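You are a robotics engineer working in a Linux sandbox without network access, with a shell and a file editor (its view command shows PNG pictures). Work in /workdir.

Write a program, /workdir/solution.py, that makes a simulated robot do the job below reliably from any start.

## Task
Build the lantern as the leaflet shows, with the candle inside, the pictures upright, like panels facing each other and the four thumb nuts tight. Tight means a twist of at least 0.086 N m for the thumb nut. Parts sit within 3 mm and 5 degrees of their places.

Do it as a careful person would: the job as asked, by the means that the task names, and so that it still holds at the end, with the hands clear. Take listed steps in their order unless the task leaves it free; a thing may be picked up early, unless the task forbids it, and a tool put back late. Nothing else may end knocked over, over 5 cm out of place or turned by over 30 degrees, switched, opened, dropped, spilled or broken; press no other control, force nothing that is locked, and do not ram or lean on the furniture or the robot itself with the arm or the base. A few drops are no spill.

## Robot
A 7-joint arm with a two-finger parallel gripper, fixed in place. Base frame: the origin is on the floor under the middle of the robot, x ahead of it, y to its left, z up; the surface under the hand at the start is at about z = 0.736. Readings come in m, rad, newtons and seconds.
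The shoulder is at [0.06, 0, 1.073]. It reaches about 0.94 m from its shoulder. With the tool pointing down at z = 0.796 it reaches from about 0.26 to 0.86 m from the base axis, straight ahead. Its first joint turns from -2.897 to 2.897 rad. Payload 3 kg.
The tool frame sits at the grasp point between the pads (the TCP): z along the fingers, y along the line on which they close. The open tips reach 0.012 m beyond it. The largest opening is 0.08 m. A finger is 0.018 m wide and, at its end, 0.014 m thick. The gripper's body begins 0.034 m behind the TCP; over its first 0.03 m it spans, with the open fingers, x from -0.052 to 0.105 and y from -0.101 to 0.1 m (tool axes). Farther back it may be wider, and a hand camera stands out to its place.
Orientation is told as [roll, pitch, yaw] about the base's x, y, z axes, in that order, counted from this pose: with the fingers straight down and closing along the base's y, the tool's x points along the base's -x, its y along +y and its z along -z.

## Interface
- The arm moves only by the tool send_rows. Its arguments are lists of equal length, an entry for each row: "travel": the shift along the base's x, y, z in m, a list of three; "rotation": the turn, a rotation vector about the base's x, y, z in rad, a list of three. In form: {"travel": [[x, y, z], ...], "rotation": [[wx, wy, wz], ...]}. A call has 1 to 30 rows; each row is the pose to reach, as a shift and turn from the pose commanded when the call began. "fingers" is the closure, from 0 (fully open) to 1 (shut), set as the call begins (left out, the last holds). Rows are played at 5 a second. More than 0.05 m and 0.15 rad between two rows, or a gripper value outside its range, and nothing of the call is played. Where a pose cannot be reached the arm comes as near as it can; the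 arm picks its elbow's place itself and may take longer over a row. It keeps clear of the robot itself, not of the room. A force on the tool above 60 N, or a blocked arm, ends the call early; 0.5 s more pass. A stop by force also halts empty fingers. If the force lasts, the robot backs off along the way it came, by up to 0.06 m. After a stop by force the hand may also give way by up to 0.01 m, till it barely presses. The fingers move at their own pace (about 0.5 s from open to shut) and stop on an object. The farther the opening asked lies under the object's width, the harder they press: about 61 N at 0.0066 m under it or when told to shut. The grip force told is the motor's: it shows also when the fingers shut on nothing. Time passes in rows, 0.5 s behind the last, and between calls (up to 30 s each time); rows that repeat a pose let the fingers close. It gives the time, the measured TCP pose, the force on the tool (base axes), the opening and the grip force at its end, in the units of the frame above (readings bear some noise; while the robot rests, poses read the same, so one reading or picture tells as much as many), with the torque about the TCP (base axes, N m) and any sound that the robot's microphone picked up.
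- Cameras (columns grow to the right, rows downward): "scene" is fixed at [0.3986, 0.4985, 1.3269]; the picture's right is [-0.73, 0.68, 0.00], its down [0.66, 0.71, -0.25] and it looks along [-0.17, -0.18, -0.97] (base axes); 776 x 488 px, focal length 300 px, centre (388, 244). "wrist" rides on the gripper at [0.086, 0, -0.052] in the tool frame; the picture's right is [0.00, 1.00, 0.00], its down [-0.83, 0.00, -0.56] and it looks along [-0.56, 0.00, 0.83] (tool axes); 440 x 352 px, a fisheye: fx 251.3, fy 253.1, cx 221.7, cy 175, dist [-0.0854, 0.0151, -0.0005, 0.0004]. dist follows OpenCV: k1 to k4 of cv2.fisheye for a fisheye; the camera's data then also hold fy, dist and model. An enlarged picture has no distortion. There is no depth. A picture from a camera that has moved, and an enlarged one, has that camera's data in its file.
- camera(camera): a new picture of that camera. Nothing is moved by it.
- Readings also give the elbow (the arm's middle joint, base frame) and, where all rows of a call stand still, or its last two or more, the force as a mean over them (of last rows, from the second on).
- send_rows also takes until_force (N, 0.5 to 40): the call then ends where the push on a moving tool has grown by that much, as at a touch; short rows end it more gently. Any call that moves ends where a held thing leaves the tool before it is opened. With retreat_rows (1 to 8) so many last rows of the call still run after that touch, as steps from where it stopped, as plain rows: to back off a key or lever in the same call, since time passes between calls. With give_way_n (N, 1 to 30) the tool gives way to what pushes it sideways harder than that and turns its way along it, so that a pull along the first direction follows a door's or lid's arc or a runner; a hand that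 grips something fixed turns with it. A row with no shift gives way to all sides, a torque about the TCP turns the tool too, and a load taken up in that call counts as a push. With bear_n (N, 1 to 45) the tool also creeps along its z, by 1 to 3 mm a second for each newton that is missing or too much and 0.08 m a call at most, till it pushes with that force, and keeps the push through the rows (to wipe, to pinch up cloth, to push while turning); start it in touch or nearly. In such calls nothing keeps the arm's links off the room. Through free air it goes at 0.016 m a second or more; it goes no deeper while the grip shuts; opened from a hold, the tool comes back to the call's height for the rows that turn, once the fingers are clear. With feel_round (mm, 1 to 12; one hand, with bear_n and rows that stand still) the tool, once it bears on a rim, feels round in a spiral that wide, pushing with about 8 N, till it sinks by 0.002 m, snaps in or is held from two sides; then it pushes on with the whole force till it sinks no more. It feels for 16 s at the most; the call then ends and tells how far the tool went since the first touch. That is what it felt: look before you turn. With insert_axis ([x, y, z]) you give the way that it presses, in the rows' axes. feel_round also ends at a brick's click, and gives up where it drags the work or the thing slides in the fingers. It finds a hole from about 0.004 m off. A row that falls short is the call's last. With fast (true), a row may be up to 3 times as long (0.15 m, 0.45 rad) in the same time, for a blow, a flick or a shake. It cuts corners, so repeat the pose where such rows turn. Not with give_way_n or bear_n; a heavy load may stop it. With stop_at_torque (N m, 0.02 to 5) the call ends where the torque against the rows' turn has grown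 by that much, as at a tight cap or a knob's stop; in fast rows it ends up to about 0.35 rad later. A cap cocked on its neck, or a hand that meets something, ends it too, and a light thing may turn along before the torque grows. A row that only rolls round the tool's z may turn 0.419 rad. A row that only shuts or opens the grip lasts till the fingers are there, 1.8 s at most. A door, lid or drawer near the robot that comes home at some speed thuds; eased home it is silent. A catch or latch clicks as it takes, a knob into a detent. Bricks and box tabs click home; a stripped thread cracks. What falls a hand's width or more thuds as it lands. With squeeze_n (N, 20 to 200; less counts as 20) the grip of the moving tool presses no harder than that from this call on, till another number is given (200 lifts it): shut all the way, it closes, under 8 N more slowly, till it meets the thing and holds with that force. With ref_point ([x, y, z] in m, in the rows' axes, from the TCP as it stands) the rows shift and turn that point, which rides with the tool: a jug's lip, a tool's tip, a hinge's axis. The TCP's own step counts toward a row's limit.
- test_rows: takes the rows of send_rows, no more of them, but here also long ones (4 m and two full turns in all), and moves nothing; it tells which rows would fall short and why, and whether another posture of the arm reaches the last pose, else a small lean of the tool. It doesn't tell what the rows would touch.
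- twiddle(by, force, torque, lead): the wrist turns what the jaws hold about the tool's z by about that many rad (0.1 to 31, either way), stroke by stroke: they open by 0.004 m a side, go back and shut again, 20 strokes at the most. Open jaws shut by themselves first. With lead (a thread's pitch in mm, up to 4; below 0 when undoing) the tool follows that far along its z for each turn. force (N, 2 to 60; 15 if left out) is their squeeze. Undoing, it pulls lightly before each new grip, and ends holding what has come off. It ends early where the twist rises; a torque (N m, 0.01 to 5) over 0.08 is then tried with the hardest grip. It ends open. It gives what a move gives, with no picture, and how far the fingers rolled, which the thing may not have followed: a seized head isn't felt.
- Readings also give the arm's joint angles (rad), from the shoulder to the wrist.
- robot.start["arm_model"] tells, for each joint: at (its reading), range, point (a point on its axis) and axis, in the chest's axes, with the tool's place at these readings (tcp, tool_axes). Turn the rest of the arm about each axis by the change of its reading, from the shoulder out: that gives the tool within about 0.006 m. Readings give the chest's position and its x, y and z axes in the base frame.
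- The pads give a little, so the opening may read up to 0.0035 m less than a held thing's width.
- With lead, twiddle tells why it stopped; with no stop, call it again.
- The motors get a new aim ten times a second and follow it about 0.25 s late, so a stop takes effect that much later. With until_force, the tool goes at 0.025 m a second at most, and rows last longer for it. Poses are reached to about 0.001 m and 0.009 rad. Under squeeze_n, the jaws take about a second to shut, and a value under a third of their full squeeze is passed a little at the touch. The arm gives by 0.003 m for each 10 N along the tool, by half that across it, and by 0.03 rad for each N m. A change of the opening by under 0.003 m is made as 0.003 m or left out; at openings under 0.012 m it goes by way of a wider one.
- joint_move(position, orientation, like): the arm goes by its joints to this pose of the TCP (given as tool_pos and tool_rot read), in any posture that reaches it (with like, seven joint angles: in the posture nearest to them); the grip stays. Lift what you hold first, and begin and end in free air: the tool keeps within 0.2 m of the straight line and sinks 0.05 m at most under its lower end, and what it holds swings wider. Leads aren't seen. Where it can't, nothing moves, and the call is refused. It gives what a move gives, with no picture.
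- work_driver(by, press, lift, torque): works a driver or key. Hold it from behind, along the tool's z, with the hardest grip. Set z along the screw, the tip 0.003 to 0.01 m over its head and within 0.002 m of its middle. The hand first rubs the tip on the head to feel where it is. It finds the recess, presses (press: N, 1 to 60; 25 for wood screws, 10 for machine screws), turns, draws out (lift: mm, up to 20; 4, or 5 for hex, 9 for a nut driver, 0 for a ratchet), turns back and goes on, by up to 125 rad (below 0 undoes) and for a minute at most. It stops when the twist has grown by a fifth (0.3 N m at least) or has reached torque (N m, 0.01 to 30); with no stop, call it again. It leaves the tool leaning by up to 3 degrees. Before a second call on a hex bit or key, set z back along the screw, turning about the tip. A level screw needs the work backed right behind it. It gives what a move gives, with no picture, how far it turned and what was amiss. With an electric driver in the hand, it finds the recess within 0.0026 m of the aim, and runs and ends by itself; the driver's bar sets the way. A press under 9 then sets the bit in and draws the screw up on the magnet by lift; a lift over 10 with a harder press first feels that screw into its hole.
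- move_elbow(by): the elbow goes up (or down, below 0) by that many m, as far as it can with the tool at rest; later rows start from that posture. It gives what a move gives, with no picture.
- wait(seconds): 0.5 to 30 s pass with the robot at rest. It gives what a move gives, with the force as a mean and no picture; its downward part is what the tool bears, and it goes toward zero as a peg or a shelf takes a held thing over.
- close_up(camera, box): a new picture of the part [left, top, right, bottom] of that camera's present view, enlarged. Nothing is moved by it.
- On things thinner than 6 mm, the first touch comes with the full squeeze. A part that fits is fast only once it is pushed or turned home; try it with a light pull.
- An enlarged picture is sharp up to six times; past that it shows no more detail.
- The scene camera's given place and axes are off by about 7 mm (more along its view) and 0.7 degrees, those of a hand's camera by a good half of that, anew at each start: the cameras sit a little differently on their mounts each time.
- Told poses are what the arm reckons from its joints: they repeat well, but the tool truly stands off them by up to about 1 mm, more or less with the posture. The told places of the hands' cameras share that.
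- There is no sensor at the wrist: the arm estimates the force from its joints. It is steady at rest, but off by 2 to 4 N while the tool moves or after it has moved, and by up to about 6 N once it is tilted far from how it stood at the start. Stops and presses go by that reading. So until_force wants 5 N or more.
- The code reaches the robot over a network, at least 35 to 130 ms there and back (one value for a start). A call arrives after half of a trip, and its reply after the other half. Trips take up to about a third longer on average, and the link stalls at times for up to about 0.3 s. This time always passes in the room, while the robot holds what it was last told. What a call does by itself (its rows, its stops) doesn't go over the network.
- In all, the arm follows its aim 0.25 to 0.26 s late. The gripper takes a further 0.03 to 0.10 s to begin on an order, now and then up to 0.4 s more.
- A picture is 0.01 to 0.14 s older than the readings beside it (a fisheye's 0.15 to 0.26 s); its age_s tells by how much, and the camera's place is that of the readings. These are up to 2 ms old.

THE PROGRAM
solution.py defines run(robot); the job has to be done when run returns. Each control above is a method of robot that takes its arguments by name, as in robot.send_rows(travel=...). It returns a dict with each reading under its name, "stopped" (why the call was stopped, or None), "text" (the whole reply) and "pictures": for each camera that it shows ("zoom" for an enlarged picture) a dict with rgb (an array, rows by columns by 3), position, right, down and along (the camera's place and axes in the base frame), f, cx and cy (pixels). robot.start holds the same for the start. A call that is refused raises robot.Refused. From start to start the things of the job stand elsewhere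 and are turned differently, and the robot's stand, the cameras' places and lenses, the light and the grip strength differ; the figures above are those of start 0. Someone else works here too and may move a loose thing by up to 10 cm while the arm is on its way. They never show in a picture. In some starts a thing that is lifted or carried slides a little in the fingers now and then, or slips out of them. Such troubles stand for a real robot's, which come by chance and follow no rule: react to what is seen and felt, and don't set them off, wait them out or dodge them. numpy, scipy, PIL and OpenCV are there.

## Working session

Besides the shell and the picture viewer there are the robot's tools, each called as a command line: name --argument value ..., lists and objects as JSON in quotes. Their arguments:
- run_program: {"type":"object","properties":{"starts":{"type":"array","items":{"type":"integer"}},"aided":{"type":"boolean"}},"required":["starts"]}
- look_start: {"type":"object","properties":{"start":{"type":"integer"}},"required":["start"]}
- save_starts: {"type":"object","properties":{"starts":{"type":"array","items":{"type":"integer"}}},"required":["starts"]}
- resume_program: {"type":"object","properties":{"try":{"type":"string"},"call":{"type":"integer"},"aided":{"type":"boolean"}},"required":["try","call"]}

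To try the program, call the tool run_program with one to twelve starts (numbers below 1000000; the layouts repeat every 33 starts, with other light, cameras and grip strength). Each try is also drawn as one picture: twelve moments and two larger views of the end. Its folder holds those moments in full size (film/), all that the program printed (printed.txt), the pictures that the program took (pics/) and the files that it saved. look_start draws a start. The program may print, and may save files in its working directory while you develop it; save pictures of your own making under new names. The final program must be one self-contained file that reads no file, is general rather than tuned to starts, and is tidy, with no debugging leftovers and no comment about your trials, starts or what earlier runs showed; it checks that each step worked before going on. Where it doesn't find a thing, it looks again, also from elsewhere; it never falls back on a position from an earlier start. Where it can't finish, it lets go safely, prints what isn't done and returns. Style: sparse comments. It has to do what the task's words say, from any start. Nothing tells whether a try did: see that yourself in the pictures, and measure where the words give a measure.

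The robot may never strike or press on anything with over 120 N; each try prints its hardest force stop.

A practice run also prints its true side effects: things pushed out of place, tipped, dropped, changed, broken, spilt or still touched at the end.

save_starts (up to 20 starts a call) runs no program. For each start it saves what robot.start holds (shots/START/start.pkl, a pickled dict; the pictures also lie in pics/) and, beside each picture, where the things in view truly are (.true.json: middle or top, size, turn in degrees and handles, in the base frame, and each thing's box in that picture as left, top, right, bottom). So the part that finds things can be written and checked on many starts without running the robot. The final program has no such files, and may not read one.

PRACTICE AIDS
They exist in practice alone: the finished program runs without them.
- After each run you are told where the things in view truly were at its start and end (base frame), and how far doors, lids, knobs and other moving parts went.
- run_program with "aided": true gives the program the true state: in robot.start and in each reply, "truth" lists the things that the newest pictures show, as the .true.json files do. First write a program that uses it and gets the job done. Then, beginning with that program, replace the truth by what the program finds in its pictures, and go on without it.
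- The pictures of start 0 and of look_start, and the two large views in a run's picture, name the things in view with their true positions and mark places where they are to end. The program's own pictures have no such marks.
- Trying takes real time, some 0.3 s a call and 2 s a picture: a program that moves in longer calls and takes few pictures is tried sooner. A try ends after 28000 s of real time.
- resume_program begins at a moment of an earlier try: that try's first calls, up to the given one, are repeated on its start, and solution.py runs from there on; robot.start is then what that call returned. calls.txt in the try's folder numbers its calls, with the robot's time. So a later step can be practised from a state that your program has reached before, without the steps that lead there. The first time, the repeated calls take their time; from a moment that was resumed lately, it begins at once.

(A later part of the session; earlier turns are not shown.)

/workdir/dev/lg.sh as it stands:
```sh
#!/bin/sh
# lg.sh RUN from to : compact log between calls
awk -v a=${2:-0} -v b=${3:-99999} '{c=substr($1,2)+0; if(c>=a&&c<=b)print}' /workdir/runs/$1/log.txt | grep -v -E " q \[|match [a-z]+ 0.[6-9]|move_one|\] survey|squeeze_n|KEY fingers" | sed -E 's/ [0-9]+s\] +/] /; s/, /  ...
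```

run_program --starts '[2,4,6,7,8,10,11,12,14,15,17,21]' --aided true

```text
start 2: the program ran to its end; ended at 1718 s after 828 calls; force stops 0; side effects: lantern roof is still touched; picture: runs/029_start2/film.png
truly, at the start (base frame, m): lantern base middle [0.52, 0.481, 0.823], turned 6.0 degrees; battery candle middle [0.431, 0.352, 0.775], turned -47.0 degrees; lantern roof middle [0.304, 0.405, 0.765], turned 11.0 degrees; grooved post middle [0.261, 0.52, 0.813], turned 3.0 degrees; red lantern panel middle [0.364, 0.524, 0.81], turned 3.0 degrees; grooved post middle [0.259, 0.565, 0.813], turned 3.0 degrees; cream lantern panel middle [0.362, 0.569, 0.81], turned 3.0 degrees; grooved post middle [0.257, 0.61, 0.813], turned 3.0 degrees; red lantern panel middle [0.36, 0.613, 0.81], turned 3.0 degrees; grooved post middle [0.255, 0.655, 0.813], turned 3.0 degrees; cream lantern panel middle [0.358, 0.658, 0.81], turned 3.0 degrees; thumb nut middle [0.524, 0.365, 0.751], turned 68.0 degrees; thumb nut middle [0.66, 0.477, 0.751], turned -52.0 degrees; thumb nut middle [0.602, 0.615, 0.751], turned -125.0 degrees; thumb nut middle [0.497, 0.645, 0.751], turned -3.0 degrees; small pitcher middle [0.181, 0.443, 0.77], turned 3.0 degrees
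truly, at the end (base frame, m): lantern base middle [0.519, 0.482, 0.823], turned 7.0 degrees; lantern roof middle [0.52, 0.482, 0.91], turned 7.0 degrees; grooved post middle [0.564, 0.54, 0.825], turned 6.0 degrees; red lantern panel middle [0.571, 0.488, 0.826], turned 97.0 degrees; cream lantern panel middle [0.513, 0.534, 0.826], turned -173.0 degrees; grooved post middle [0.461, 0.527, 0.825], turned 8.0 degrees; thumb nut middle [0.461, 0.527, 0.907], turned -168.0 degrees; thumb nut middle [0.66, 0.477, 0.751], turned -52.0 degrees; thumb nut middle [0.564, 0.54, 0.907], turned 168.0 degrees; tea towel middle [0.856, 0.535, 0.762], its own corners [[0.849, 0.625, 0.745], [0.94, 0.592, 0.743], [0.906, 0.596, 0.777], [0.793, 0.463, 0.744]], 25% lying open; parts rack middle [0.326, 0.591, 0.759], turned 3.0 degrees
EXC Trouble('nuts: the hand met something at the nut')

start 4: the program ran to its end; ended at 1981 s after 925 calls; force stops 0; side effects: none; picture: runs/029_start4/film.png
truly, at the start (base frame, m): lantern base middle [0.428, -0.64, 0.825], turned 104.0 degrees; battery candle middle [0.252, -0.683, 0.777], turned 133.0 degrees; lantern roof middle [0.297, -0.417, 0.767], turned -93.0 degrees; grooved post middle [0.433, -0.365, 0.815], turned -98.0 degrees; red lantern panel middle [0.417, -0.467, 0.812], turned -98.0 degrees; grooved post middle [0.478, -0.371, 0.815], turned -98.0 degrees; cream lantern panel middle [0.462, -0.473, 0.812], turned -98.0 degrees; grooved post middle [0.522, -0.378, 0.815], turned -98.0 degrees; red lantern panel middle [0.506, -0.479, 0.812], turned -98.0 degrees; grooved post middle [0.567, -0.384, 0.815], turned -98.0 degrees; cream lantern panel middle [0.551, -0.486, 0.812], turned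 -98.0 degrees; thumb nut middle [0.306, -0.663, 0.753], turned -102.0 degrees; thumb nut middle [0.242, -0.568, 0.753], turned 132.0 degrees; thumb nut middle [0.195, -0.691, 0.753], turned -175.0 degrees; thumb nut middle [0.295, -0.591, 0.753], turned 99.0 degrees; tea caddy middle [0.465, -0.206, 0.772], turned -96.0 degrees
truly, at the end (base frame, m): lantern base middle [0.333, -0.618, 0.825], turned 122.0 degrees; lantern roof middle [0.333, -0.619, 0.912], turned -148.0 degrees; thumb nut middle [0.405, -0.634, 0.909], turned -116.0 degrees; thumb nut middle [0.317, -0.69, 0.909], turned 172.0 degrees; thumb nut middle [0.261, -0.602, 0.909], turned 154.0 degrees; thumb nut middle [0.349, -0.546, 0.909], turned 145.0 degrees; parts rack middle [0.491, -0.442, 0.761], turned -99.0 degrees; leaflet middle [0.711, -0.547, 0.877], turned -101.0 degrees; small pitcher middle [0.373, -0.274, 0.772], turned -96.0 degrees; tea strainer middle [0.457, -0.286, 0.758], turned -96.0 degrees
EXC IndexError('list index out of range')

start 6: the program ran to its end; ended at 1904 s after 871 calls; force stops 0; side effects: none; picture: runs/029_start6/film.png
truly, at the start (base frame, m): lantern base middle [0.435, -0.742, 0.828], turned -14.0 degrees; battery candle middle [0.252, -0.636, 0.78], turned -85.0 degrees; lantern roof middle [0.264, -0.457, 0.769], turned 78.0 degrees; grooved post middle [0.398, -0.455, 0.817], turned -92.0 degrees; red lantern panel middle [0.392, -0.558, 0.815], turned -92.0 degrees; grooved post middle [0.443, -0.457, 0.817], turned -92.0 degrees; cream lantern panel middle [0.437, -0.56, 0.815], turned -92.0 degrees; grooved post middle [0.488, -0.459, 0.817], turned -92.0 degrees; red lantern panel middle [0.482, -0.562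, 0.815], turned -92.0 degrees; grooved post middle [0.533, -0.46, 0.817], turned -92.0 degrees; cream lantern panel middle [0.527, -0.563, 0.815], turned -92.0 degrees; thumb nut middle [0.171, -0.644, 0.756], turned 85.0 degrees; thumb nut middle [0.327, -0.707, 0.756], turned 138.0 degrees; thumb nut middle [0.268, -0.737, 0.756], turned 88.0 degrees; thumb nut middle [0.152, -0.74, 0.756], turned 174.0 degrees; small pitcher middle [0.352, -0.309, 0.774], turned -100.0 degrees
truly, at the end (base frame, m): lantern roof middle [0.264, -0.661, 0.914], turned 88.0 degrees; thumb nut middle [0.318, -0.611, 0.912], turned -130.0 degrees; thumb nut middle [0.21, -0.711, 0.912], turned -149.0 degrees; thumb nut middle [0.314, -0.715, 0.912], turned -178.0 degrees; thumb nut middle [0.214, -0.607, 0.912], turned 166.0 degrees; parts rack middle [0.465, -0.526, 0.763], turned -92.0 degrees; leaflet middle [0.665, -0.693, 0.879], turned -99.0 degrees
EXC IndexError('list index out of range')

start 7: the program ran to its end; ended at 1628 s after 712 calls; force stops 0; side effects: none; picture: runs/029_start7/film.png
truly, at the start (base frame, m): lantern base middle [0.498, 0.49, 0.819], turned -36.0 degrees; battery candle middle [0.508, 0.329, 0.771], turned -54.0 degrees; lantern roof middle [0.242, 0.495, 0.761], turned 143.0 degrees; grooved post middle [0.265, 0.627, 0.809], turned -35.0 degrees; red lantern panel middle [0.348, 0.566, 0.806], turned -35.0 degrees; grooved post middle [0.291, 0.663, 0.809], turned -35.0 degrees; cream lantern panel middle [0.374, 0.602, 0.806], turned -35.0 degrees; grooved post middle [0.317, 0.7, 0.809], turned -35.0 degrees; red lantern panel middle [0.4, 0.639, 0.806], turned -35.0 degrees; grooved post middle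 [0.343, 0.737, 0.809], turned -35.0 degrees; cream lantern panel middle [0.426, 0.676, 0.806], turned -35.0 degrees; thumb nut middle [0.407, 0.414, 0.747], turned 36.0 degrees; thumb nut middle [0.582, 0.368, 0.747], turned 98.0 degrees; thumb nut middle [0.352, 0.366, 0.747], turned 62.0 degrees; thumb nut middle [0.6, 0.426, 0.747], turned -22.0 degrees; clay teapot middle [0.114, 0.592, 0.761], turned -36.0 degrees
truly, at the end (base frame, m): lantern base middle [0.496, 0.487, 0.819], turned -36.0 degrees; lantern roof middle [0.496, 0.487, 0.906], turned 144.0 degrees; grooved post middle [0.568, 0.497, 0.821], turned 54.0 degrees; grooved post middle [0.507, 0.414, 0.821], turned 53.0 degrees; red lantern panel middle [0.466, 0.445, 0.822], turned -36.0 degrees; grooved post middle [0.423, 0.475, 0.821], turned -125.0 degrees; cream lantern panel middle [0.538, 0.456, 0.822], turned -126.0 degrees; thumb nut middle [0.507, 0.414, 0.903], turned 109.0 degrees; thumb nut middle [0.423, 0.475, 0.903], turned -76.0 degrees; thumb nut middle [0.568, 0.498, 0.903], turned 132.0 degrees; thumb nut middle [0.485, 0.559, 0.903], turned 131.0 degrees; parts rack middle [0.359, 0.641, 0.755], turned -36.0 degrees; leaflet middle [0.568, 0.774, 0.871], turned -41.0 degrees; small pitcher middle [0.189, 0.642, 0.766], turned -36.0 degrees; tea strainer middle [0.242, 0.709, 0.752], turned -36.0 degrees; clay teapot middle [0.114, 0.592, 0.761], turned -36.0 degrees
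EXC IndexError('list index out of range')

start 8: the program ran to its end; ended at 1505 s after 706 calls; force stops 0; side effects: none; picture: runs/029_start8/film.png
truly, at the start (base frame, m): lantern base middle [0.568, 0.453, 0.812], turned 141.0 degrees; battery candle middle [0.627, 0.305, 0.764], turned -117.0 degrees; lantern roof middle [0.31, 0.414, 0.754], turned 153.0 degrees; grooved post middle [0.323, 0.581, 0.802], turned -32.0 degrees; red lantern panel middle [0.409, 0.524, 0.799], turned -32.0 degrees; grooved post middle [0.347, 0.619, 0.802], turned -32.0 degrees; cream lantern panel middle [0.433, 0.562, 0.799], turned -32.0 degrees; grooved post middle [0.371, 0.657, 0.802], turned -32.0 degrees; red lantern panel middle [0.457, 0.601, 0.799], turned -32.0 degrees; grooved post middle [0.395, 0.695, 0.802], turned -32.0 degrees; cream lantern panel middle [0.481, 0.639, 0.799], turned -32.0 degrees; thumb nut middle [0.676, 0.541, 0.74], turned -94.0 degrees; thumb nut middle [0.458, 0.331, 0.74], turned 74.0 degrees; thumb nut middle [0.542, 0.249, 0.74], turned 48.0 degrees; thumb nut middle [0.485, 0.27, 0.74], turned -145.0 degrees; clay teapot middle [0.149, 0.493, 0.754], turned -31.0 degrees
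truly, at the end (base frame, m): lantern base middle [0.567, 0.452, 0.812], turned 140.0 degrees; lantern roof middle [0.568, 0.452, 0.899], turned 140.0 degrees; grooved post middle [0.64, 0.458, 0.814], turned 51.0 degrees; grooved post middle [0.574, 0.379, 0.814], turned 50.0 degrees; red lantern panel middle [0.534, 0.413, 0.815], turned -40.0 degrees; grooved post middle [0.494, 0.446, 0.814], turned 140.0 degrees; cream lantern panel middle [0.608, 0.419, 0.815], turned -130.0 degrees; thumb nut middle [0.741, 0.529, 0.74], turned 172.0 degrees; thumb nut middle [0.561, 0.525, 0.896], turned 153.0 degrees; thumb nut middle [0.641, 0.458, 0.896], turned -83.0 degrees; thumb nut middle [0.574, 0.379, 0.896], turned 126.0 degrees; parts rack middle [0.416, 0.601, 0.748], turned -32.0 degrees; small pitcher middle [0.22, 0.55, 0.759], turned -31.0 degrees; tea strainer middle [0.266, 0.621, 0.745], turned -31.0 degrees; leaflet middle [0.679, 0.716, 0.864], turned -28.0 degrees
EXC Trouble('nuts: there is no way to take a nut')

start 10: the program ran to its end; ended at 2142 s after 1056 calls; force stops 0; side effects: none; picture: runs/029_start10/film.png
truly, at the start (base frame, m): lantern base middle [0.563, 0.517, 0.822], turned 2.0 degrees; battery candle middle [0.69, 0.429, 0.774], turned -33.0 degrees; lantern roof middle [0.354, 0.356, 0.763], turned 85.0 degrees; grooved post middle [0.295, 0.517, 0.811], turned -2.0 degrees; red lantern panel middle [0.398, 0.511, 0.809], turned -2.0 degrees; grooved post middle [0.296, 0.562, 0.811], turned -2.0 degrees; cream lantern panel middle [0.399, 0.556, 0.809], turned -2.0 degrees; grooved post middle [0.298, 0.607, 0.811], turned -2.0 degrees; red lantern panel middle [0.401, 0.601, 0.809],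 turned -2.0 degrees; grooved post middle [0.299, 0.652, 0.811], turned -2.0 degrees; cream lantern panel middle [0.402, 0.646, 0.809], turned -2.0 degrees; thumb nut middle [0.603, 0.303, 0.75], turned -8.0 degrees; thumb nut middle [0.678, 0.347, 0.75], turned 129.0 degrees; thumb nut middle [0.499, 0.654, 0.75], turned -124.0 degrees; thumb nut middle [0.557, 0.284, 0.75], turned -1.0 degrees; clay teapot middle [0.183, 0.352, 0.764], turned -1.0 degrees
truly, at the end (base frame, m): lantern base middle [0.608, 0.443, 0.822], turned 19.0 degrees; lantern roof middle [0.608, 0.443, 0.908], turned 18.0 degrees; grooved post middle [0.542, 0.476, 0.823], turned 16.0 degrees; red lantern panel middle [0.559, 0.426, 0.825], turned 109.0 degrees; grooved post middle [0.575, 0.378, 0.823], turned 21.0 degrees; thumb nut middle [0.542, 0.476, 0.906], turned 93.0 degrees; thumb nut middle [0.575, 0.377, 0.906], turned 125.0 degrees; thumb nut middle [0.641, 0.509, 0.906], turned 102.0 degrees; thumb nut middle [0.674, 0.411, 0.906], turned 67.0 degrees; parts rack middle [0.365, 0.581, 0.757], turned -3.0 degrees; leaflet middle [0.49, 0.795, 0.873], turned -4.0 degrees; small pitcher middle [0.216, 0.436, 0.768], turned -1.0 degrees

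start 11: the program ran to its end; ended at 1967 s after 868 calls; force stops 0; side effects: none; picture: runs/029_start11/film.png
truly, at the start (base frame, m): lantern base middle [0.631, 0.538, 0.815], turned 25.0 degrees; battery candle middle [0.608, 0.373, 0.767], turned -126.0 degrees; lantern roof middle [0.412, 0.405, 0.756], turned -5.0 degrees; grooved post middle [0.345, 0.55, 0.804], turned -12.0 degrees; red lantern panel middle [0.445, 0.527, 0.802], turned -12.0 degrees; grooved post middle [0.355, 0.594, 0.804], turned -12.0 degrees; cream lantern panel middle [0.455, 0.571, 0.802], turned -12.0 degrees; grooved post middle [0.364, 0.638, 0.804], turned -12.0 degrees; red lantern panel middle [0.464, 0.615, 0.802], turned -12.0 degrees; grooved post middle [0.374, 0.682, 0.804], turned -12.0 degrees; cream lantern panel middle [0.474, 0.659, 0.802], turned -12.0 degrees; thumb nut middle [0.535, 0.388, 0.743], turned 177.0 degrees; thumb nut middle [0.712, 0.359, 0.743], turned -153.0 degrees; thumb nut middle [0.517, 0.325, 0.743], turned 44.0 degrees; thumb nut middle [0.716, 0.283, 0.743], turned -38.0 degrees; clay teapot middle [0.22, 0.404, 0.757], turned -9.0 degrees
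truly, at the end (base frame, m): lantern base middle [0.629, 0.417, 0.815], turned 34.0 degrees; lantern roof middle [0.629, 0.418, 0.901], turned 35.0 degrees; grooved post middle [0.701, 0.404, 0.816], turned 34.0 degrees; grooved post middle [0.616, 0.345, 0.816], turned 35.0 degrees; red lantern panel middle [0.587, 0.387, 0.818], turned 125.0 degrees; grooved post middle [0.557, 0.431, 0.816], turned 35.0 degrees; cream lantern panel middle [0.658, 0.375, 0.818], turned 35.0 degrees; thumb nut middle [0.616, 0.345, 0.899], turned 79.0 degrees; thumb nut middle [0.643, 0.49, 0.899], turned 127.0 degrees; thumb nut middle [0.557, 0.431, 0.899], turned 108.0 degrees; thumb nut middle [0.702, 0.404, 0.899], turned 100.0 degrees; parts rack middle [0.426, 0.603, 0.75], turned -13.0 degrees; small pitcher middle [0.264, 0.484, 0.761], turned -9.0 degrees; tea strainer middle [0.279, 0.567, 0.748], turned -9.0 degrees; leaflet middle [0.559, 0.815, 0.866], turned -8.0 degrees
EXC Trouble('nuts: there is no way to take a nut')

start 12: the program ran to its end; ended at 1144 s after 673 calls; force stops 0; side effects: none; picture: runs/029_start12/film.png
truly, at the start (base frame, m): lantern base middle [0.644, 0.466, 0.831], turned -8.0 degrees; battery candle middle [0.771, 0.441, 0.783], turned 145.0 degrees; lantern roof middle [0.417, 0.37, 0.772], turned -95.0 degrees; grooved post middle [0.389, 0.504, 0.82], turned -4.0 degrees; red lantern panel middle [0.491, 0.495, 0.818], turned -4.0 degrees; grooved post middle [0.392, 0.549, 0.82], turned -4.0 degrees; cream lantern panel middle [0.494, 0.54, 0.818], turned -4.0 degrees; grooved post middle [0.395, 0.594, 0.82], turned -4.0 degrees; red lantern panel middle [0.498, 0.585, 0.818], turned -4.0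 degrees; grooved post middle [0.398, 0.639, 0.82], turned -4.0 degrees; cream lantern panel middle [0.501, 0.63, 0.818], turned -4.0 degrees; thumb nut middle [0.564, 0.364, 0.759], turned 41.0 degrees; thumb nut middle [0.687, 0.587, 0.759], turned -65.0 degrees; thumb nut middle [0.757, 0.254, 0.759], turned -179.0 degrees; thumb nut middle [0.62, 0.291, 0.759], turned 78.0 degrees; tasting cup middle [0.092, 0.377, 0.768], turned -8.0 degrees
truly, at the end (base frame, m): lantern base middle [0.616, 0.36, 0.831], turned 7.0 degrees; lantern roof middle [0.616, 0.361, 0.917], turned -84.0 degrees; grooved post middle [0.662, 0.418, 0.832], turned 95.0 degrees; red lantern panel middle [0.61, 0.412, 0.834], turned -174.0 degrees; grooved post middle [0.558, 0.406, 0.832], turned 99.0 degrees; grooved post middle [0.57, 0.303, 0.832], turned 96.0 degrees; cream lantern panel middle [0.565, 0.354, 0.834], turned 96.0 degrees; thumb nut middle [0.804, 0.27, 0.759], turned 86.0 degrees; thumb nut middle [0.687, 0.587, 0.759], turned -65.0 degrees; thumb nut middle [0.757, 0.254, 0.759], turned -179.0 degrees; thumb nut middle [0.662, 0.418, 0.915], turned 132.0 degrees; tea towel middle [0.977, 0.411, 0.769], its own corners [[0.988, 0.5, 0.753], [1.071, 0.451, 0.751], [1.038, 0.461, 0.784], [0.902, 0.351, 0.751]], 25% lying open; parts rack middle [0.461, 0.566, 0.766], turned -4.0 degrees
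EXC Trouble('nuts: the hand met something at the nut')

start 14: the program ran to its end; ended at 1717 s after 795 calls; force stops 0; side effects: lantern roof is still touched; picture: runs/029_start14/film.png
truly, at the start (base frame, m): lantern base middle [0.573, 0.616, 0.82], turned 2.0 degrees; battery candle middle [0.491, 0.475, 0.772], turned 97.0 degrees; lantern roof middle [0.372, 0.389, 0.762], turned -2.0 degrees; grooved post middle [0.31, 0.543, 0.81], turned 3.0 degrees; red lantern panel middle [0.413, 0.548, 0.807], turned 3.0 degrees; grooved post middle [0.307, 0.588, 0.81], turned 3.0 degrees; cream lantern panel middle [0.41, 0.592, 0.807], turned 3.0 degrees; grooved post middle [0.304, 0.633, 0.81], turned 3.0 degrees; red lantern panel middle [0.407, 0.637, 0.807], turned 3.0 degrees; grooved post middle [0.302, 0.678, 0.81], turned 3.0 degrees; cream lantern panel middle [0.405, 0.682, 0.807], turned 3.0 degrees; thumb nut middle [0.561, 0.439, 0.748], turned -36.0 degrees; thumb nut middle [0.556, 0.384, 0.748], turned 1.0 degrees; thumb nut middle [0.577, 0.329, 0.748], turned -107.0 degrees; thumb nut middle [0.71, 0.509, 0.748], turned -84.0 degrees; clay teapot middle [0.166, 0.375, 0.762], turned -1.0 degrees
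truly, at the end (base frame, m): lantern base middle [0.509, 0.378, 0.82], turned -26.0 degrees; lantern roof middle [0.509, 0.378, 0.907], turned -26.0 degrees; red lantern panel middle [0.462, 0.401, 0.823], turned 63.0 degrees; grooved post middle [0.484, 0.447, 0.822], turned -26.0 degrees; grooved post middle [0.439, 0.354, 0.822], turned -26.0 degrees; thumb nut middle [0.485, 0.447, 0.904], turned 79.0 degrees; thumb nut middle [0.71, 0.509, 0.748], turned -84.0 degrees; tea towel middle [0.879, 0.499, 0.758], its own corners [[0.88, 0.589, 0.742], [0.968, 0.549, 0.74], [0.935, 0.556, 0.773], [0.811, 0.431, 0.74]], 25% lying open; parts rack middle [0.374, 0.617, 0.756], turned 3.0 degrees; leaflet middle [0.443, 0.838, 0.872], turned 0.0 degrees
EXC Trouble('nuts: the arm was stopped on its way')

start 15: the program ran to its end; ended at 2465 s after 1201 calls; force stops 0; side effects: none; picture: runs/029_start15/film.png
truly, at the start (base frame, m): lantern base middle [0.718, 0.406, 0.83], turned -25.0 degrees; battery candle middle [0.636, 0.197, 0.782], turned -105.0 degrees; lantern roof middle [0.4, 0.272, 0.771], turned -8.0 degrees; grooved post middle [0.435, 0.417, 0.819], turned -15.0 degrees; red lantern panel middle [0.534, 0.388, 0.817], turned -15.0 degrees; grooved post middle [0.447, 0.46, 0.819], turned -15.0 degrees; cream lantern panel middle [0.546, 0.431, 0.817], turned -15.0 degrees; grooved post middle [0.459, 0.503, 0.819], turned -15.0 degrees; red lantern panel middle [0.558, 0.475, 0.817], turned -15.0 degrees; grooved post middle [0.471, 0.547, 0.819], turned -15.0 degrees; cream lantern panel middle [0.57, 0.518, 0.817], turned -15.0 degrees; thumb nut middle [0.649, 0.294, 0.758], turned 13.0 degrees; thumb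 nut middle [0.582, 0.241, 0.758], turned 73.0 degrees; thumb nut middle [0.528, 0.332, 0.758], turned -91.0 degrees; thumb nut middle [0.507, 0.227, 0.758], turned 65.0 degrees; small pitcher middle [0.289, 0.372, 0.776], turned -13.0 degrees
truly, at the end (base frame, m): lantern base middle [0.628, 0.257, 0.83], turned -60.0 degrees; lantern roof middle [0.628, 0.257, 0.916], turned -60.0 degrees; grooved post middle [0.699, 0.237, 0.831], turned 29.0 degrees; grooved post middle [0.609, 0.186, 0.831], turned 30.0 degrees; red lantern panel middle [0.583, 0.23, 0.833], turned -60.0 degrees; grooved post middle [0.557, 0.276, 0.831], turned 30.0 degrees; cream lantern panel middle [0.654, 0.211, 0.833], turned 29.0 degrees; thumb nut middle [0.609, 0.186, 0.914], turned 85.0 degrees; thumb nut middle [0.557, 0.276, 0.914], turned 85.0 degrees; thumb nut middle [0.699, 0.237, 0.915], turned 156.0 degrees; parts rack middle [0.518, 0.464, 0.765], turned -15.0 degrees; small pitcher middle [0.289, 0.372, 0.776], turned -13.0 degrees; clay teapot middle [0.239, 0.296, 0.772], turned -13.0 degrees; tea strainer middle [0.311, 0.454, 0.763], turned -13.0 degrees; clay lid middle [0.214, 0.39, 0.762], turned -13.0 degrees; tea caddy middle [0.233, 0.472, 0.777], turned -13.0 degrees
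EXC Trouble('nuts: the arm was stopped on its way')

start 17: the program ran to its end; ended at 1938 s after 870 calls; force stops 0; side effects: none; picture: runs/029_start17/film.png
truly, at the start (base frame, m): lantern base middle [0.675, 0.397, 0.812], turned 154.0 degrees; battery candle middle [0.61, 0.557, 0.764], turned -135.0 degrees; lantern roof middle [0.431, 0.33, 0.754], turned -6.0 degrees; grooved post middle [0.373, 0.467, 0.802], turned -11.0 degrees; red lantern panel middle [0.474, 0.445, 0.799], turned -11.0 degrees; grooved post middle [0.382, 0.511, 0.802], turned -11.0 degrees; cream lantern panel middle [0.483, 0.489, 0.799], turned -11.0 degrees; grooved post middle [0.391, 0.555, 0.802], turned -11.0 degrees; red lantern panel middle [0.491, 0.533, 0.799], turned -11.0 degrees; grooved post middle [0.399, 0.599, 0.802], turned -11.0 degrees; cream lantern panel middle [0.5, 0.578, 0.799], turned -11.0 degrees; thumb nut middle [0.635, 0.266, 0.74], turned -144.0 degrees; thumb nut middle [0.667, 0.562, 0.74], turned 102.0 degrees; thumb nut middle [0.729, 0.264, 0.74], turned -93.0 degrees; thumb nut middle [0.568, 0.44, 0.74], turned 74.0 degrees; clay teapot middle [0.235, 0.355, 0.754], turned -13.0 degrees
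truly, at the end (base frame, m): lantern base middle [0.666, 0.352, 0.812], turned 111.0 degrees; lantern roof middle [0.666, 0.352, 0.899], turned -68.0 degrees; grooved post middle [0.696, 0.419, 0.814], turned 21.0 degrees; red lantern panel middle [0.618, 0.333, 0.815], turned 111.0 degrees; cream lantern panel middle [0.648, 0.4, 0.815], turned -159.0 degrees; grooved post middle [0.599, 0.381, 0.814], turned 22.0 degrees; grooved post middle [0.636, 0.285, 0.814], turned 22.0 degrees; thumb nut middle [0.696, 0.419, 0.896], turned 122.0 degrees; thumb nut middle [0.599, 0.382, 0.896], turned -30.0 degrees; thumb nut middle [0.734, 0.322, 0.896], turned 120.0 degrees; thumb nut middle [0.637, 0.285, 0.896], turned -42.0 degrees; tasting cup middle [0.146, 0.365, 0.75], turned -13.0 degrees; clay teapot middle [0.235, 0.355, 0.754], turned -13.0 degrees; clay lid middle [0.209, 0.448, 0.744], turned -13.0 degrees; tasting cup middle [0.074, 0.382, 0.75], turned -13.0 degrees; small pitcher middle [0.284, 0.431, 0.759], turned -13.0 degrees
EXC Trouble('nuts: the nut is not where it was')

start 21: the program ran to its end; ended at 1060 s after 607 calls; force stops 0; side effects: lantern roof is still touched; picture: runs/029_start21/film.png
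truly, at the start (base frame, m): lantern base middle [0.574, -0.431, 0.812], turned -86.0 degrees; battery candle middle [0.438, -0.598, 0.764], turned 24.0 degrees; lantern roof middle [0.389, -0.272, 0.754], turned -80.0 degrees; grooved post middle [0.508, -0.187, 0.802], turned -78.0 degrees; red lantern panel middle [0.529, -0.288, 0.799], turned -78.0 degrees; grooved post middle [0.552, -0.177, 0.802], turned -78.0 degrees; cream lantern panel middle [0.573, -0.278, 0.799], turned -78.0 degrees; grooved post middle [0.596, -0.167, 0.802], turned -78.0 degrees; red lantern panel middle [0.617, -0.268, 0.799], turned -78.0 degrees; grooved post middle [0.64, -0.158, 0.802], turned -78.0 degrees; cream lantern panel middle [0.661, -0.259, 0.799], turned -78.0 degrees; thumb nut middle [0.319, -0.181, 0.74], turned 17.0 degrees; thumb nut middle [0.531, -0.583, 0.74], turned 166.0 degrees; thumb nut middle [0.588, -0.575, 0.74], turned 77.0 degrees; thumb nut middle [0.69, -0.543, 0.74], turned -79.0 degrees; parts rack middle [0.589, -0.238, 0.748], turned -78.0 degrees
truly, at the end (base frame, m): lantern base middle [0.461, -0.46, 0.812], turned -87.0 degrees; lantern roof middle [0.46, -0.461, 0.899], turned -87.0 degrees; grooved post middle [0.411, -0.515, 0.814], turned 3.0 degrees; cream lantern panel middle [0.457, -0.409, 0.815], turned 3.0 degrees; grooved post middle [0.51, -0.406, 0.814], turned 1.0 degrees; red lantern panel middle [0.409, -0.464, 0.815], turned -87.0 degrees; grooved post middle [0.406, -0.411, 0.814], turned 3.0 degrees; thumb nut middle [0.319, -0.181, 0.74], turned 17.0 degrees; thumb nut middle [0.588, -0.575, 0.74], turned 77.0 degrees; thumb nut middle [0.69, -0.543, 0.74], turned -79.0 degrees; leaflet middle [0.852, -0.368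, 0.864], turned -83.0 degrees; tea towel middle [0.606, -0.773, 0.75], its own corners [[0.694, -0.756, 0.734], [0.672, -0.85, 0.732], [0.673, -0.816, 0.765], [0.527, -0.72, 0.732]], 25% lying open; parts rack middle [0.587, -0.239, 0.748], turned -78.0 degrees
EXC Trouble('nuts: the hand met something at the nut')
```

```bash
cd /workdir; for s in 2 4 6 7 8 10 11 12 14 15 17 21; do echo "== $s"; grep -E "TROUBLE|left the tool|bring_base|screw_on$" runs/029_start$s/log.txt | sed -E 's/ [0-9]+s\] +/] /; s/send_rows.*stop: //' | cut -c1-70 | tr '\n' ';'; echo; done; tail -12 runs/029_start4/log.txt
```

```text
== 2
[40] bring_base;[44] TROUBLE take the candle is not where it was;[408] screw_on;[483] screw_on;[578] screw_on;[662] screw_on;[672] TROUBLE take the hand met something at the nut;[701] screw_on;[713] TROUBLE take the hand met something at the nut;[741] screw_on;[751] TROUBLE take the hand met something at the nut;[780] screw_on;[791] TROUBLE take the hand met something at the nut;[818] screw_on;[828] TROUBLE take the hand met something at the nut;[828] TROUBLE build nuts: the hand met something at the nut;
== 4
[40] bring_base;[92] TROUBLE sense_grip the nut slipped;[122] bring_base;[124] TROUBLE sense_grip the nut slipped;[151] bring_base;[153] TROUBLE sense_grip the nut slipped;[180] bring_base;[182] TROUBLE sense_grip the nut slipped;[209] bring_base;[549] screw_on;[625] screw_on;[697] screw_on;[775] screw_on;[778] TROUBLE take the nut is not where it was;[805] screw_on;[866] screw_on;[885] screw_on;[898] TROUBLE tighten the base is not where it was;[925] screw_on;  File "solution.py", line 1538, in screw_on;
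== 6
[40] bring_base;[43] TROUBLE take the candle is not where it was;[70] bring_base;[530] screw_on;[605] screw_on;[672] screw_on;[740] screw_on;[811] screw_on;[827] screw_on;[844] TROUBLE tighten the base is not where it was;[871] screw_on;  File "solution.py", line 1538, in screw_on;
== 7
[40] bring_base;[350] screw_on;[414] screw_on;[481] screw_on;[569] screw_on;[654] screw_on;[668] screw_on;[685] TROUBLE tighten the base is not where it was;[712] screw_on;  File "solution.py", line 1538, in screw_on;
== 8
[40] bring_base;[62] TROUBLE take the nut is not where it was;[89] bring_base;[394] screw_on;[476] screw_on;[536] screw_on;[596] screw_on;[596] TROUBLE screw_on there is no way to take a nut;[623] screw_on;[623] TROUBLE screw_on there is no way to take a nut;[651] screw_on;[651] TROUBLE screw_on there is no way to take a nut;[678] screw_on;[678] TROUBLE screw_on there is no way to take a nut;[706] screw_on;[706] TROUBLE screw_on there is no way to take a nut;[706] TROUBLE build nuts: there is no way to take a nut;
== 10
[41] bring_base;[395] TROUBLE install the base is not where it was;[510] TROUBLE install the base is not where it was;[572] TROUBLE install a panel does not go in;[662] screw_on;[731] screw_on;[812] screw_on;[894] screw_on;[994] screw_on;[1012] screw_on;[1041] screw_on;
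== 11
[40] bring_base;[409] screw_on;[481] screw_on;[551] screw_on;[621] screw_on;[688] screw_on;[702] screw_on;[731] TROUBLE centre_on a nut is not on its stud;[786] screw_on;[786] TROUBLE screw_on there is no way to take a nut;[813] screw_on;[813] TROUBLE screw_on there is no way to take a nut;[841] screw_on;[841] TROUBLE screw_on there is no way to take a nut;[868] screw_on;[868] TROUBLE screw_on there is no way to take a nut;[868] TROUBLE build nuts: there is no way to take a nut;
== 12
[40] bring_base;[448] screw_on;[507] screw_on;[518] TROUBLE take the hand met something at the nut;[545] screw_on;[555] TROUBLE take the hand met something at the nut;[583] screw_on;[596] TROUBLE take the hand met something at the nut;[624] screw_on;[634] TROUBLE take the hand met something at the nut;[662] screw_on;[673] TROUBLE take the hand met something at the nut;[673] TROUBLE build nuts: the hand met something at the nut;
== 14
[40] bring_base;[420] screw_on;[490] screw_on;[558] screw_on;[621] screw_on;[635] TROUBLE align the arm was stopped on its way;[663] screw_on;[674] TROUBLE align the arm was stopped on its way;[703] screw_on;[716] TROUBLE align the arm was stopped on its way;[744] screw_on;[755] TROUBLE align the arm was stopped on its way;[784] screw_on;[795] TROUBLE align the arm was stopped on its way;[795] TROUBLE build nuts: the arm was stopped on its way;
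== 15
[40] bring_base;[43] TROUBLE take the candle is not where it was;[70] bring_base;[439] screw_on;[517] screw_on;[579] screw_on;[645] screw_on;[740] screw_on;[753] TROUBLE centre_on a nut is not on its stud;[806] screw_on;[806] TROUBLE screw_on there is no way to take a nut;[860] screw_on;[860] TROUBLE screw_on there is no way to take a nut;[1018] screw_on;[1030] stopped in row 5: the held thing left the tool; the commanded p;[1030] TROUBLE set_down the arm was stopped on its way;[1189] screw_on;[1201] stopped in row 6: the held thing left the tool; the commanded p;[1201] TROUBLE set_down the arm was stopped on its way;[1201] TROUBLE build nuts: the arm was stopped on its way;
== 17
[40] bring_base;[391] screw_on;[463] screw_on;[531] screw_on;[624] screw_on;[721] screw_on;[735] screw_on;[745] TROUBLE centre_on a nut is not on its stud;[772] screw_on;[776] TROUBLE take the nut is not where it was;[805] screw_on;[808] TROUBLE take the nut is not where it was;[835] screw_on;[839] TROUBLE take the nut is not where it was;[866] screw_on;[870] TROUBLE take the nut is not where it was;[870] TROUBLE build nuts: the nut is not where it was;
== 21
[41] bring_base;[380] screw_on;[447] screw_on;[456] TROUBLE take the hand met something at the nut;[483] screw_on;[493] TROUBLE take the hand met something at the nut;[520] screw_on;[529] TROUBLE take the hand met something at the nut;[556] screw_on;[566] TROUBLE take the hand met something at the nut;[593] screw_on;[607] TROUBLE take the hand met something at the nut;[607] TROUBLE build nuts: the hand met something at the nut;
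           ~^^^^^^^^^^^^^
  File "solution.py", line 1538, in screw_on
    nut = self.occupant(nuts, slots[0], 0.008) or self.insert(nuts, slots)
                                                  ~~~~~~~~~~~^^^^^^^^^^^^^
  File "solution.py", line 1466, in insert
    slot = base.pose.inv() @ hand.take_one(loose, [base.pose @ slot for slot in slots], gates[0] + 0.016)
                             ~~~~~~~~~~~~~^^^^^^^^^^^^^^^^^^^^^^^^^^^^^^^^^^^^^^^^^^^^^^^^^^^^^^^^^^^^^^^
  File "solution.py", line 1398, in take_one
    if things[0].shape not in SIDE_GRIP or not self.move_one(things):
       ~~~~~~^^^
IndexError: list index out of range
```

```bash
cd /workdir && dev/lg.sh 029_start2 662 673; dev/lg.sh 029_start12 507 519;  dev/lg.sh 029_start21 447 457; W=260 dev/lg.sh 029_start14 621 636; ls runs/029_start2/film
```

```text
[662] screw_on
[662] plan nut None
[662] plan nut tilt 0.00/0.00 clear 0.008/0.022
[662] take nut
[666] fit#138 take NUT 0.79 [-0.3 1.0 0] [0 0 -5.8]
[669] KEY the forearm leant on something up to 46 N 
[669] KEY hardest press of base trunk or arm so far 46 N
[671] KEY the forearm leant on something up to 46 N 
[671] KEY hardest press of base trunk or arm so far 46 N
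[672] LOWER short 14.6 at 15.4 [2.6 -0.3 -0.3]
[672] TROUBLE take the hand met something at the nut
[672] recover
[673] look_again
[507] screw_on
[507] plan nut tilt 0.19/1.38 clear 0.014/0.004
[507] take nut
[510] fit#112 take NUT 0.62 [1.5 4.0 0] [0 0 -11.3]
[515] KEY the forearm leant on something up to 42 N 
[515] KEY hardest press of base trunk or arm so far 41 N
[517] KEY the forearm leant on something up to 41 N 
[517] KEY hardest press of base trunk or arm so far 41 N
[518] LOWER short 13.4 at 13.3 [0.7 -0.4 -0.2]
[518] TROUBLE take the hand met something at the nut
[518] recover
[519] look_again
[447] screw_on
[447] plan nut None
[447] plan nut None
[447] plan nut None
[447] plan nut tilt 0.38/0.38 clear 0.014/0.008
[447] take nut
[450] fit#101 take NUT 0.85 [0 0.9 0] [0 0 3.1]
[453] KEY the wrist leant on something up to 52 N 
[453] KEY hardest press of base trunk or arm so far 52 N
[455] KEY the wrist leant on something up to 52 N 
[455] KEY hardest press of base trunk or arm so far 52 N
[456] LOWER short 19.8 at 19.8 [0.1 -1.3 -0.3]
[456] TROUBLE take the hand met something at the nut
[456] recover
[457] look_again
[621] screw_on
[621] plan nut None
[621] plan nut tilt 0.38/0.38 clear 0.022/0.022
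[621] take nut
[624] fit#159 take NUT 0.82 [0.2 -0.3 0] [0 0 5.1]
[625] KEY the forearm leant on something up to 20 N 
[627] KEY the forearm leant on something up to 42 N 
[627] KEY hardest press of base trunk or arm so far 42 N
[629] KEY the forearm leant on something up to 42 N 
[629] KEY hardest press of base trunk or arm so far 42 N
[631] KEY the forearm leant on something up to 50 N 
[631] KEY hardest press of base trunk or arm so far 50 N
[633] KEY the forearm leant on something up to 60 N 
[633] KEY hardest press of base trunk or arm so far 60 N
[635] send_rows {} stop: stopped in row 2: the arm was blocked (forearm on something outside); the commanded pose is now the measured one F [-0.6 -0.4 -0.5] w 0.0403 
[635] KEY the forearm leant on something up to 78 N 
[635] KEY hardest press of base trunk or arm so far 77 N
[635] KEY stops so far 1
[635] TROUBLE align the arm was stopped on its way
[635] recover
[636] look_again
00_0s.png
01_45s.png
02_113s.png
03_170s.png
04_242s.png
05_339s.png
06_473s.png
07_667s.png
08_991s.png
09_1220s.png
10_1509s.png
11_1718s.png
```

View /workdir/runs/029_start2/film.png

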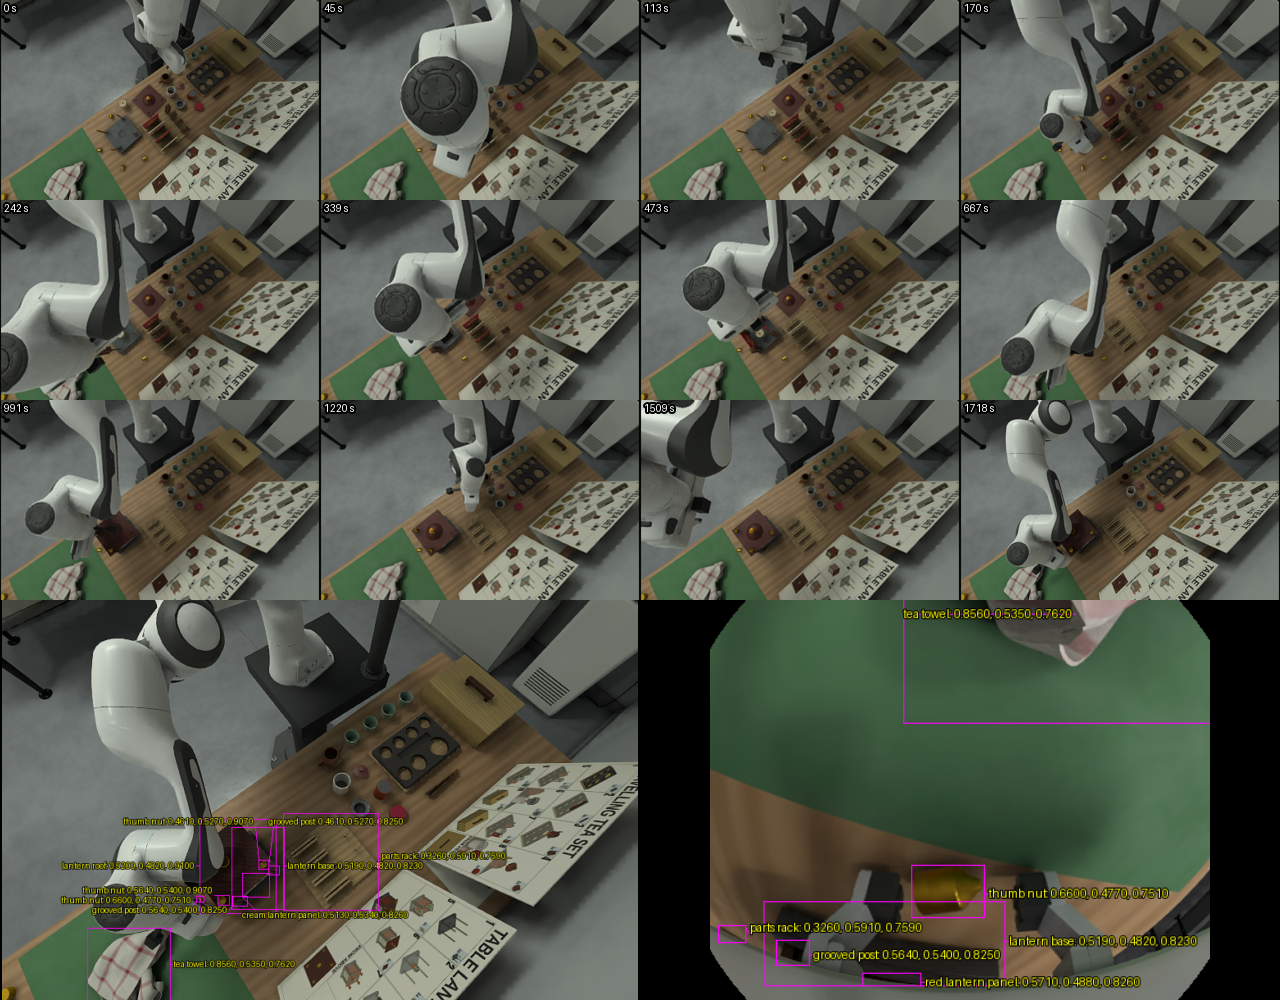

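```bash
cd /workdir && dev/lg.sh 029_start4 845 899 | grep -v -E "ALIGN|run_down|tighten$"| cut -c1-140; dev/lg.sh 029_start11 702 732| grep -v -E "ALIGN|run_down|tighten$"| cut -c1-140;  dev/lg.sh 029_start15 725 754| grep -v -E "ALIGN|run_down|tighten$"| cut -c1-140; dev/lg.sh 029_start17 730 746| grep -v -E "ALIGN|run_down|tighten$"| cut -c1-140
```

```text
[847] LOWER short 1.1 at 1.2 [1.1 -1.8 -1.7]
[848] twiddle {'by': 6.0 'force': 20 'torque': 0.08 'lead': 1.0} stop:  F [-0.4 -1.5 0.3] w 0.0282 
[850] fit#174 centre_on NUT 0.78 [-0.3 0.9 2.1] [0 0 -0]
[852] GAP 5.5
[853] twiddle {'by': 24.0 'force': 20 'torque': 0.08 'lead': 1.0} stop:  F [0.5 -1.1 0.1] w 0.0282 
[855] fit#175 centre_on NUT 0.83 [0.7 1.3 -0.6] [0 0 -0]
[857] GAP 2.8
[858] twiddle {'by': 22.35 'force': 20 'torque': 0.08 'lead': 1.0} stop:  rose to the torque asked for F [1.3 -2.0 -0.3] w 0.0275 
[860] fit#176 centre_on NUT 0.64 [0.5 2.1 -3.0] [0 0 -0]
[862] GAP 0.4
[863] twiddle {'by': 0.2 'force': 60 'torque': 0.17 'lead': 1.0} stop:  rose to the torque asked for F [1.9 -0.5 -0.3] w 0.0262 
[865] fit#177 measure_base ROOF 0.72 [-0.8 -1.2 0.1] [0 0 -89.5]
[866] screw_on
[870] fit#178 centre_on NUT 0.76 [-0.7 0.4 -3.6] [0 0 -0]
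[876] GAP -0.8
[877] twiddle {'by': 5.0 'force': 20 'torque': 0.08 'lead': 1.0} stop:  rose to the torque asked for F [0.9 -2.1 1.0] w 0.0269 
[879] fit#179 centre_on NUT 0.71 [-0.9 0.5 -2.8] [0 0 -0]
[881] GAP -0.7
[882] twiddle {'by': 0.2 'force': 60 'torque': 0.17 'lead': 1.0} stop:  rose to the torque asked for F [0.6 -0.7 1.5] w 0.0272 
[884] fit#180 measure_base ROOF 0.61 [0.1 -0.2 0.6] [0 0 -6.9]
[885] screw_on
[888] fit#181 centre_on NUT 0.61 [0 -0.4 -2.0] [0 0 -0]
[890] GAP -7.3
[891] twiddle {'by': 5.0 'force': 20 'torque': 0.08 'lead': 1.0} stop:  rose to the torque asked for F [1.3 -2.6 0.9] w 0.0279 
[893] fit#182 centre_on NUT 0.45 [1.4 -2.1 1.8] [0 0 -0]
[895] GAP -10.3
[896] twiddle {'by': 0.2 'force': 60 'torque': 0.17 'lead': 1.0} stop:  rose to the torque asked for F [-0.1 -1.1 -0.2] w 0.0275 
[898] fit#183 measure_base ROOF 0.40 [3.1 0.6 0.8] [0.1 -0.1 5.2]
[898] TROUBLE tighten the base is not where it was
[898] recover
[899] look_again
[702] screw_on
[705] fit#165 centre_on NUT 0.62 [0 -1.7 -2.0] [0 0 -0]
[709] GAP 4.9
[710] twiddle {'by': 24.0 'force': 20 'torque': 0.08 'lead': 1.0} stop:  rose to the torque asked for F [-2.2 -0.6 0.6] w 0.0284 
[712] fit#166 centre_on NUT 0.57 [-0.6 -2.5 -4.1] [0 0 -0]
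[714] GAP 5.5
[715] twiddle {'by': -7.0 'force': 30 'torque': 0.3 'lead': -1.0} stop:  F [-1.4 -3.0 -0.4] w 0.0281 
[719] fit#167 centre_on NUT 0.55 [0 -0.4 -0.9] [0 0 0]
[721] GAP 11.6
[722] twiddle {'by': 24.0 'force': 20 'torque': 0.08 'lead': 1.0} stop:  rose to the torque asked for F [1.5 -2.7 0.5] w 0.0267 
[726] fit#168 centre_on NUT 0.50 [-0.7 -2.9 -0.5] [0 0 0]
[728] GAP 14.8
[729] twiddle {'by': -7.0 'force': 30 'torque': 0.3 'lead': -1.0} stop: the jaws are shut and hold nothing F [-1.1 -1.8 0.7] w 0 
[731] fit#169 centre_on NUT 0.33 [2.8 -0.5 0.3] [0 0 0]
[731] TROUBLE centre_on a nut is not on its stud
[731] recover
[726] fit#160 centre_on NUT 0.83 [0.5 -1.7 -0.9] [0 0 -0]
[728] GAP 2.6
[729] twiddle {'by': 21.624 'force': 20 'torque': 0.08 'lead': 1.0} stop:  rose to the torque asked for F [-0.5 0.2 -0.6] w 0.0281 
[731] fit#161 centre_on NUT 0.82 [-1.1 -0.4 -3.4] [0 0 0]
[733] GAP 0.2
[734] twiddle {'by': 0.2 'force': 60 'torque': 0.17 'lead': 1.0} stop:  F [-0.6 0.4 0.7] w 0.0275 
[736] fit#162 measure_base ROOF 0.69 [-0.1 1.3 0.1] [0 0 1.4]
[737] twiddle {'by': 0.2 'force': 60 'torque': 0.17 'lead': 1.0} stop:  rose to the torque asked for F [-1.6 -0.5 -1.3] w 0.0265 
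[739] fit#163 measure_base ROOF 0.70 [0.3 0.3 -0.5] [0 0 0.8]
[740] screw_on
[743] fit#164 centre_on NUT 0.58 [-1.4 -3.4 -3.8] [0 0 0]
[745] GAP 2.3
[746] twiddle {'by': 19.603 'force': 20 'torque': 0.08 'lead': 1.0} stop:  rose to the torque asked for F [-1.4 0.5 -0.1] w 0.0279 
[748] fit#165 centre_on NUT 0.54 [-2.5 -4.5 -5.2] [0 0 0]
[750] GAP 3.0
[751] twiddle {'by': -7.0 'force': 30 'torque': 0.3 'lead': -1.0} stop:  F [-1.5 1.0 1.4] w 0.0277 
[753] fit#166 centre_on NUT 0.33 [-0.9 -3.5 -5.4] [0 0 -0]
[753] TROUBLE centre_on a nut is not on its stud
[753] recover
[754] look_again
[731] GAP 1.0
[732] twiddle {'by': 0.2 'force': 60 'torque': 0.17 'lead': 1.0} stop:  rose to the torque asked for F [0.8 0.6 1.9] w 0.0277 
[734] fit#172 measure_base ROOF 0.71 [-1.6 0.7 -1.2] [0 0 -20.9]
[735] screw_on
[738] fit#173 centre_on NUT 0.67 [0.1 0.6 -7.4] [0 0 0]
[740] GAP 7.9
[741] twiddle {'by': 24.0 'force': 20 'torque': 0.08 'lead': 1.0} stop:  rose to the torque asked for F [1.2 0.9 3.4] w 0.0285 
[745] fit#174 centre_on NUT 0.23 [0.3 -0.1 -1.7] [0 0 -0]
[745] TROUBLE centre_on a nut is not on its stud
[745] recover
[746] look_again
```

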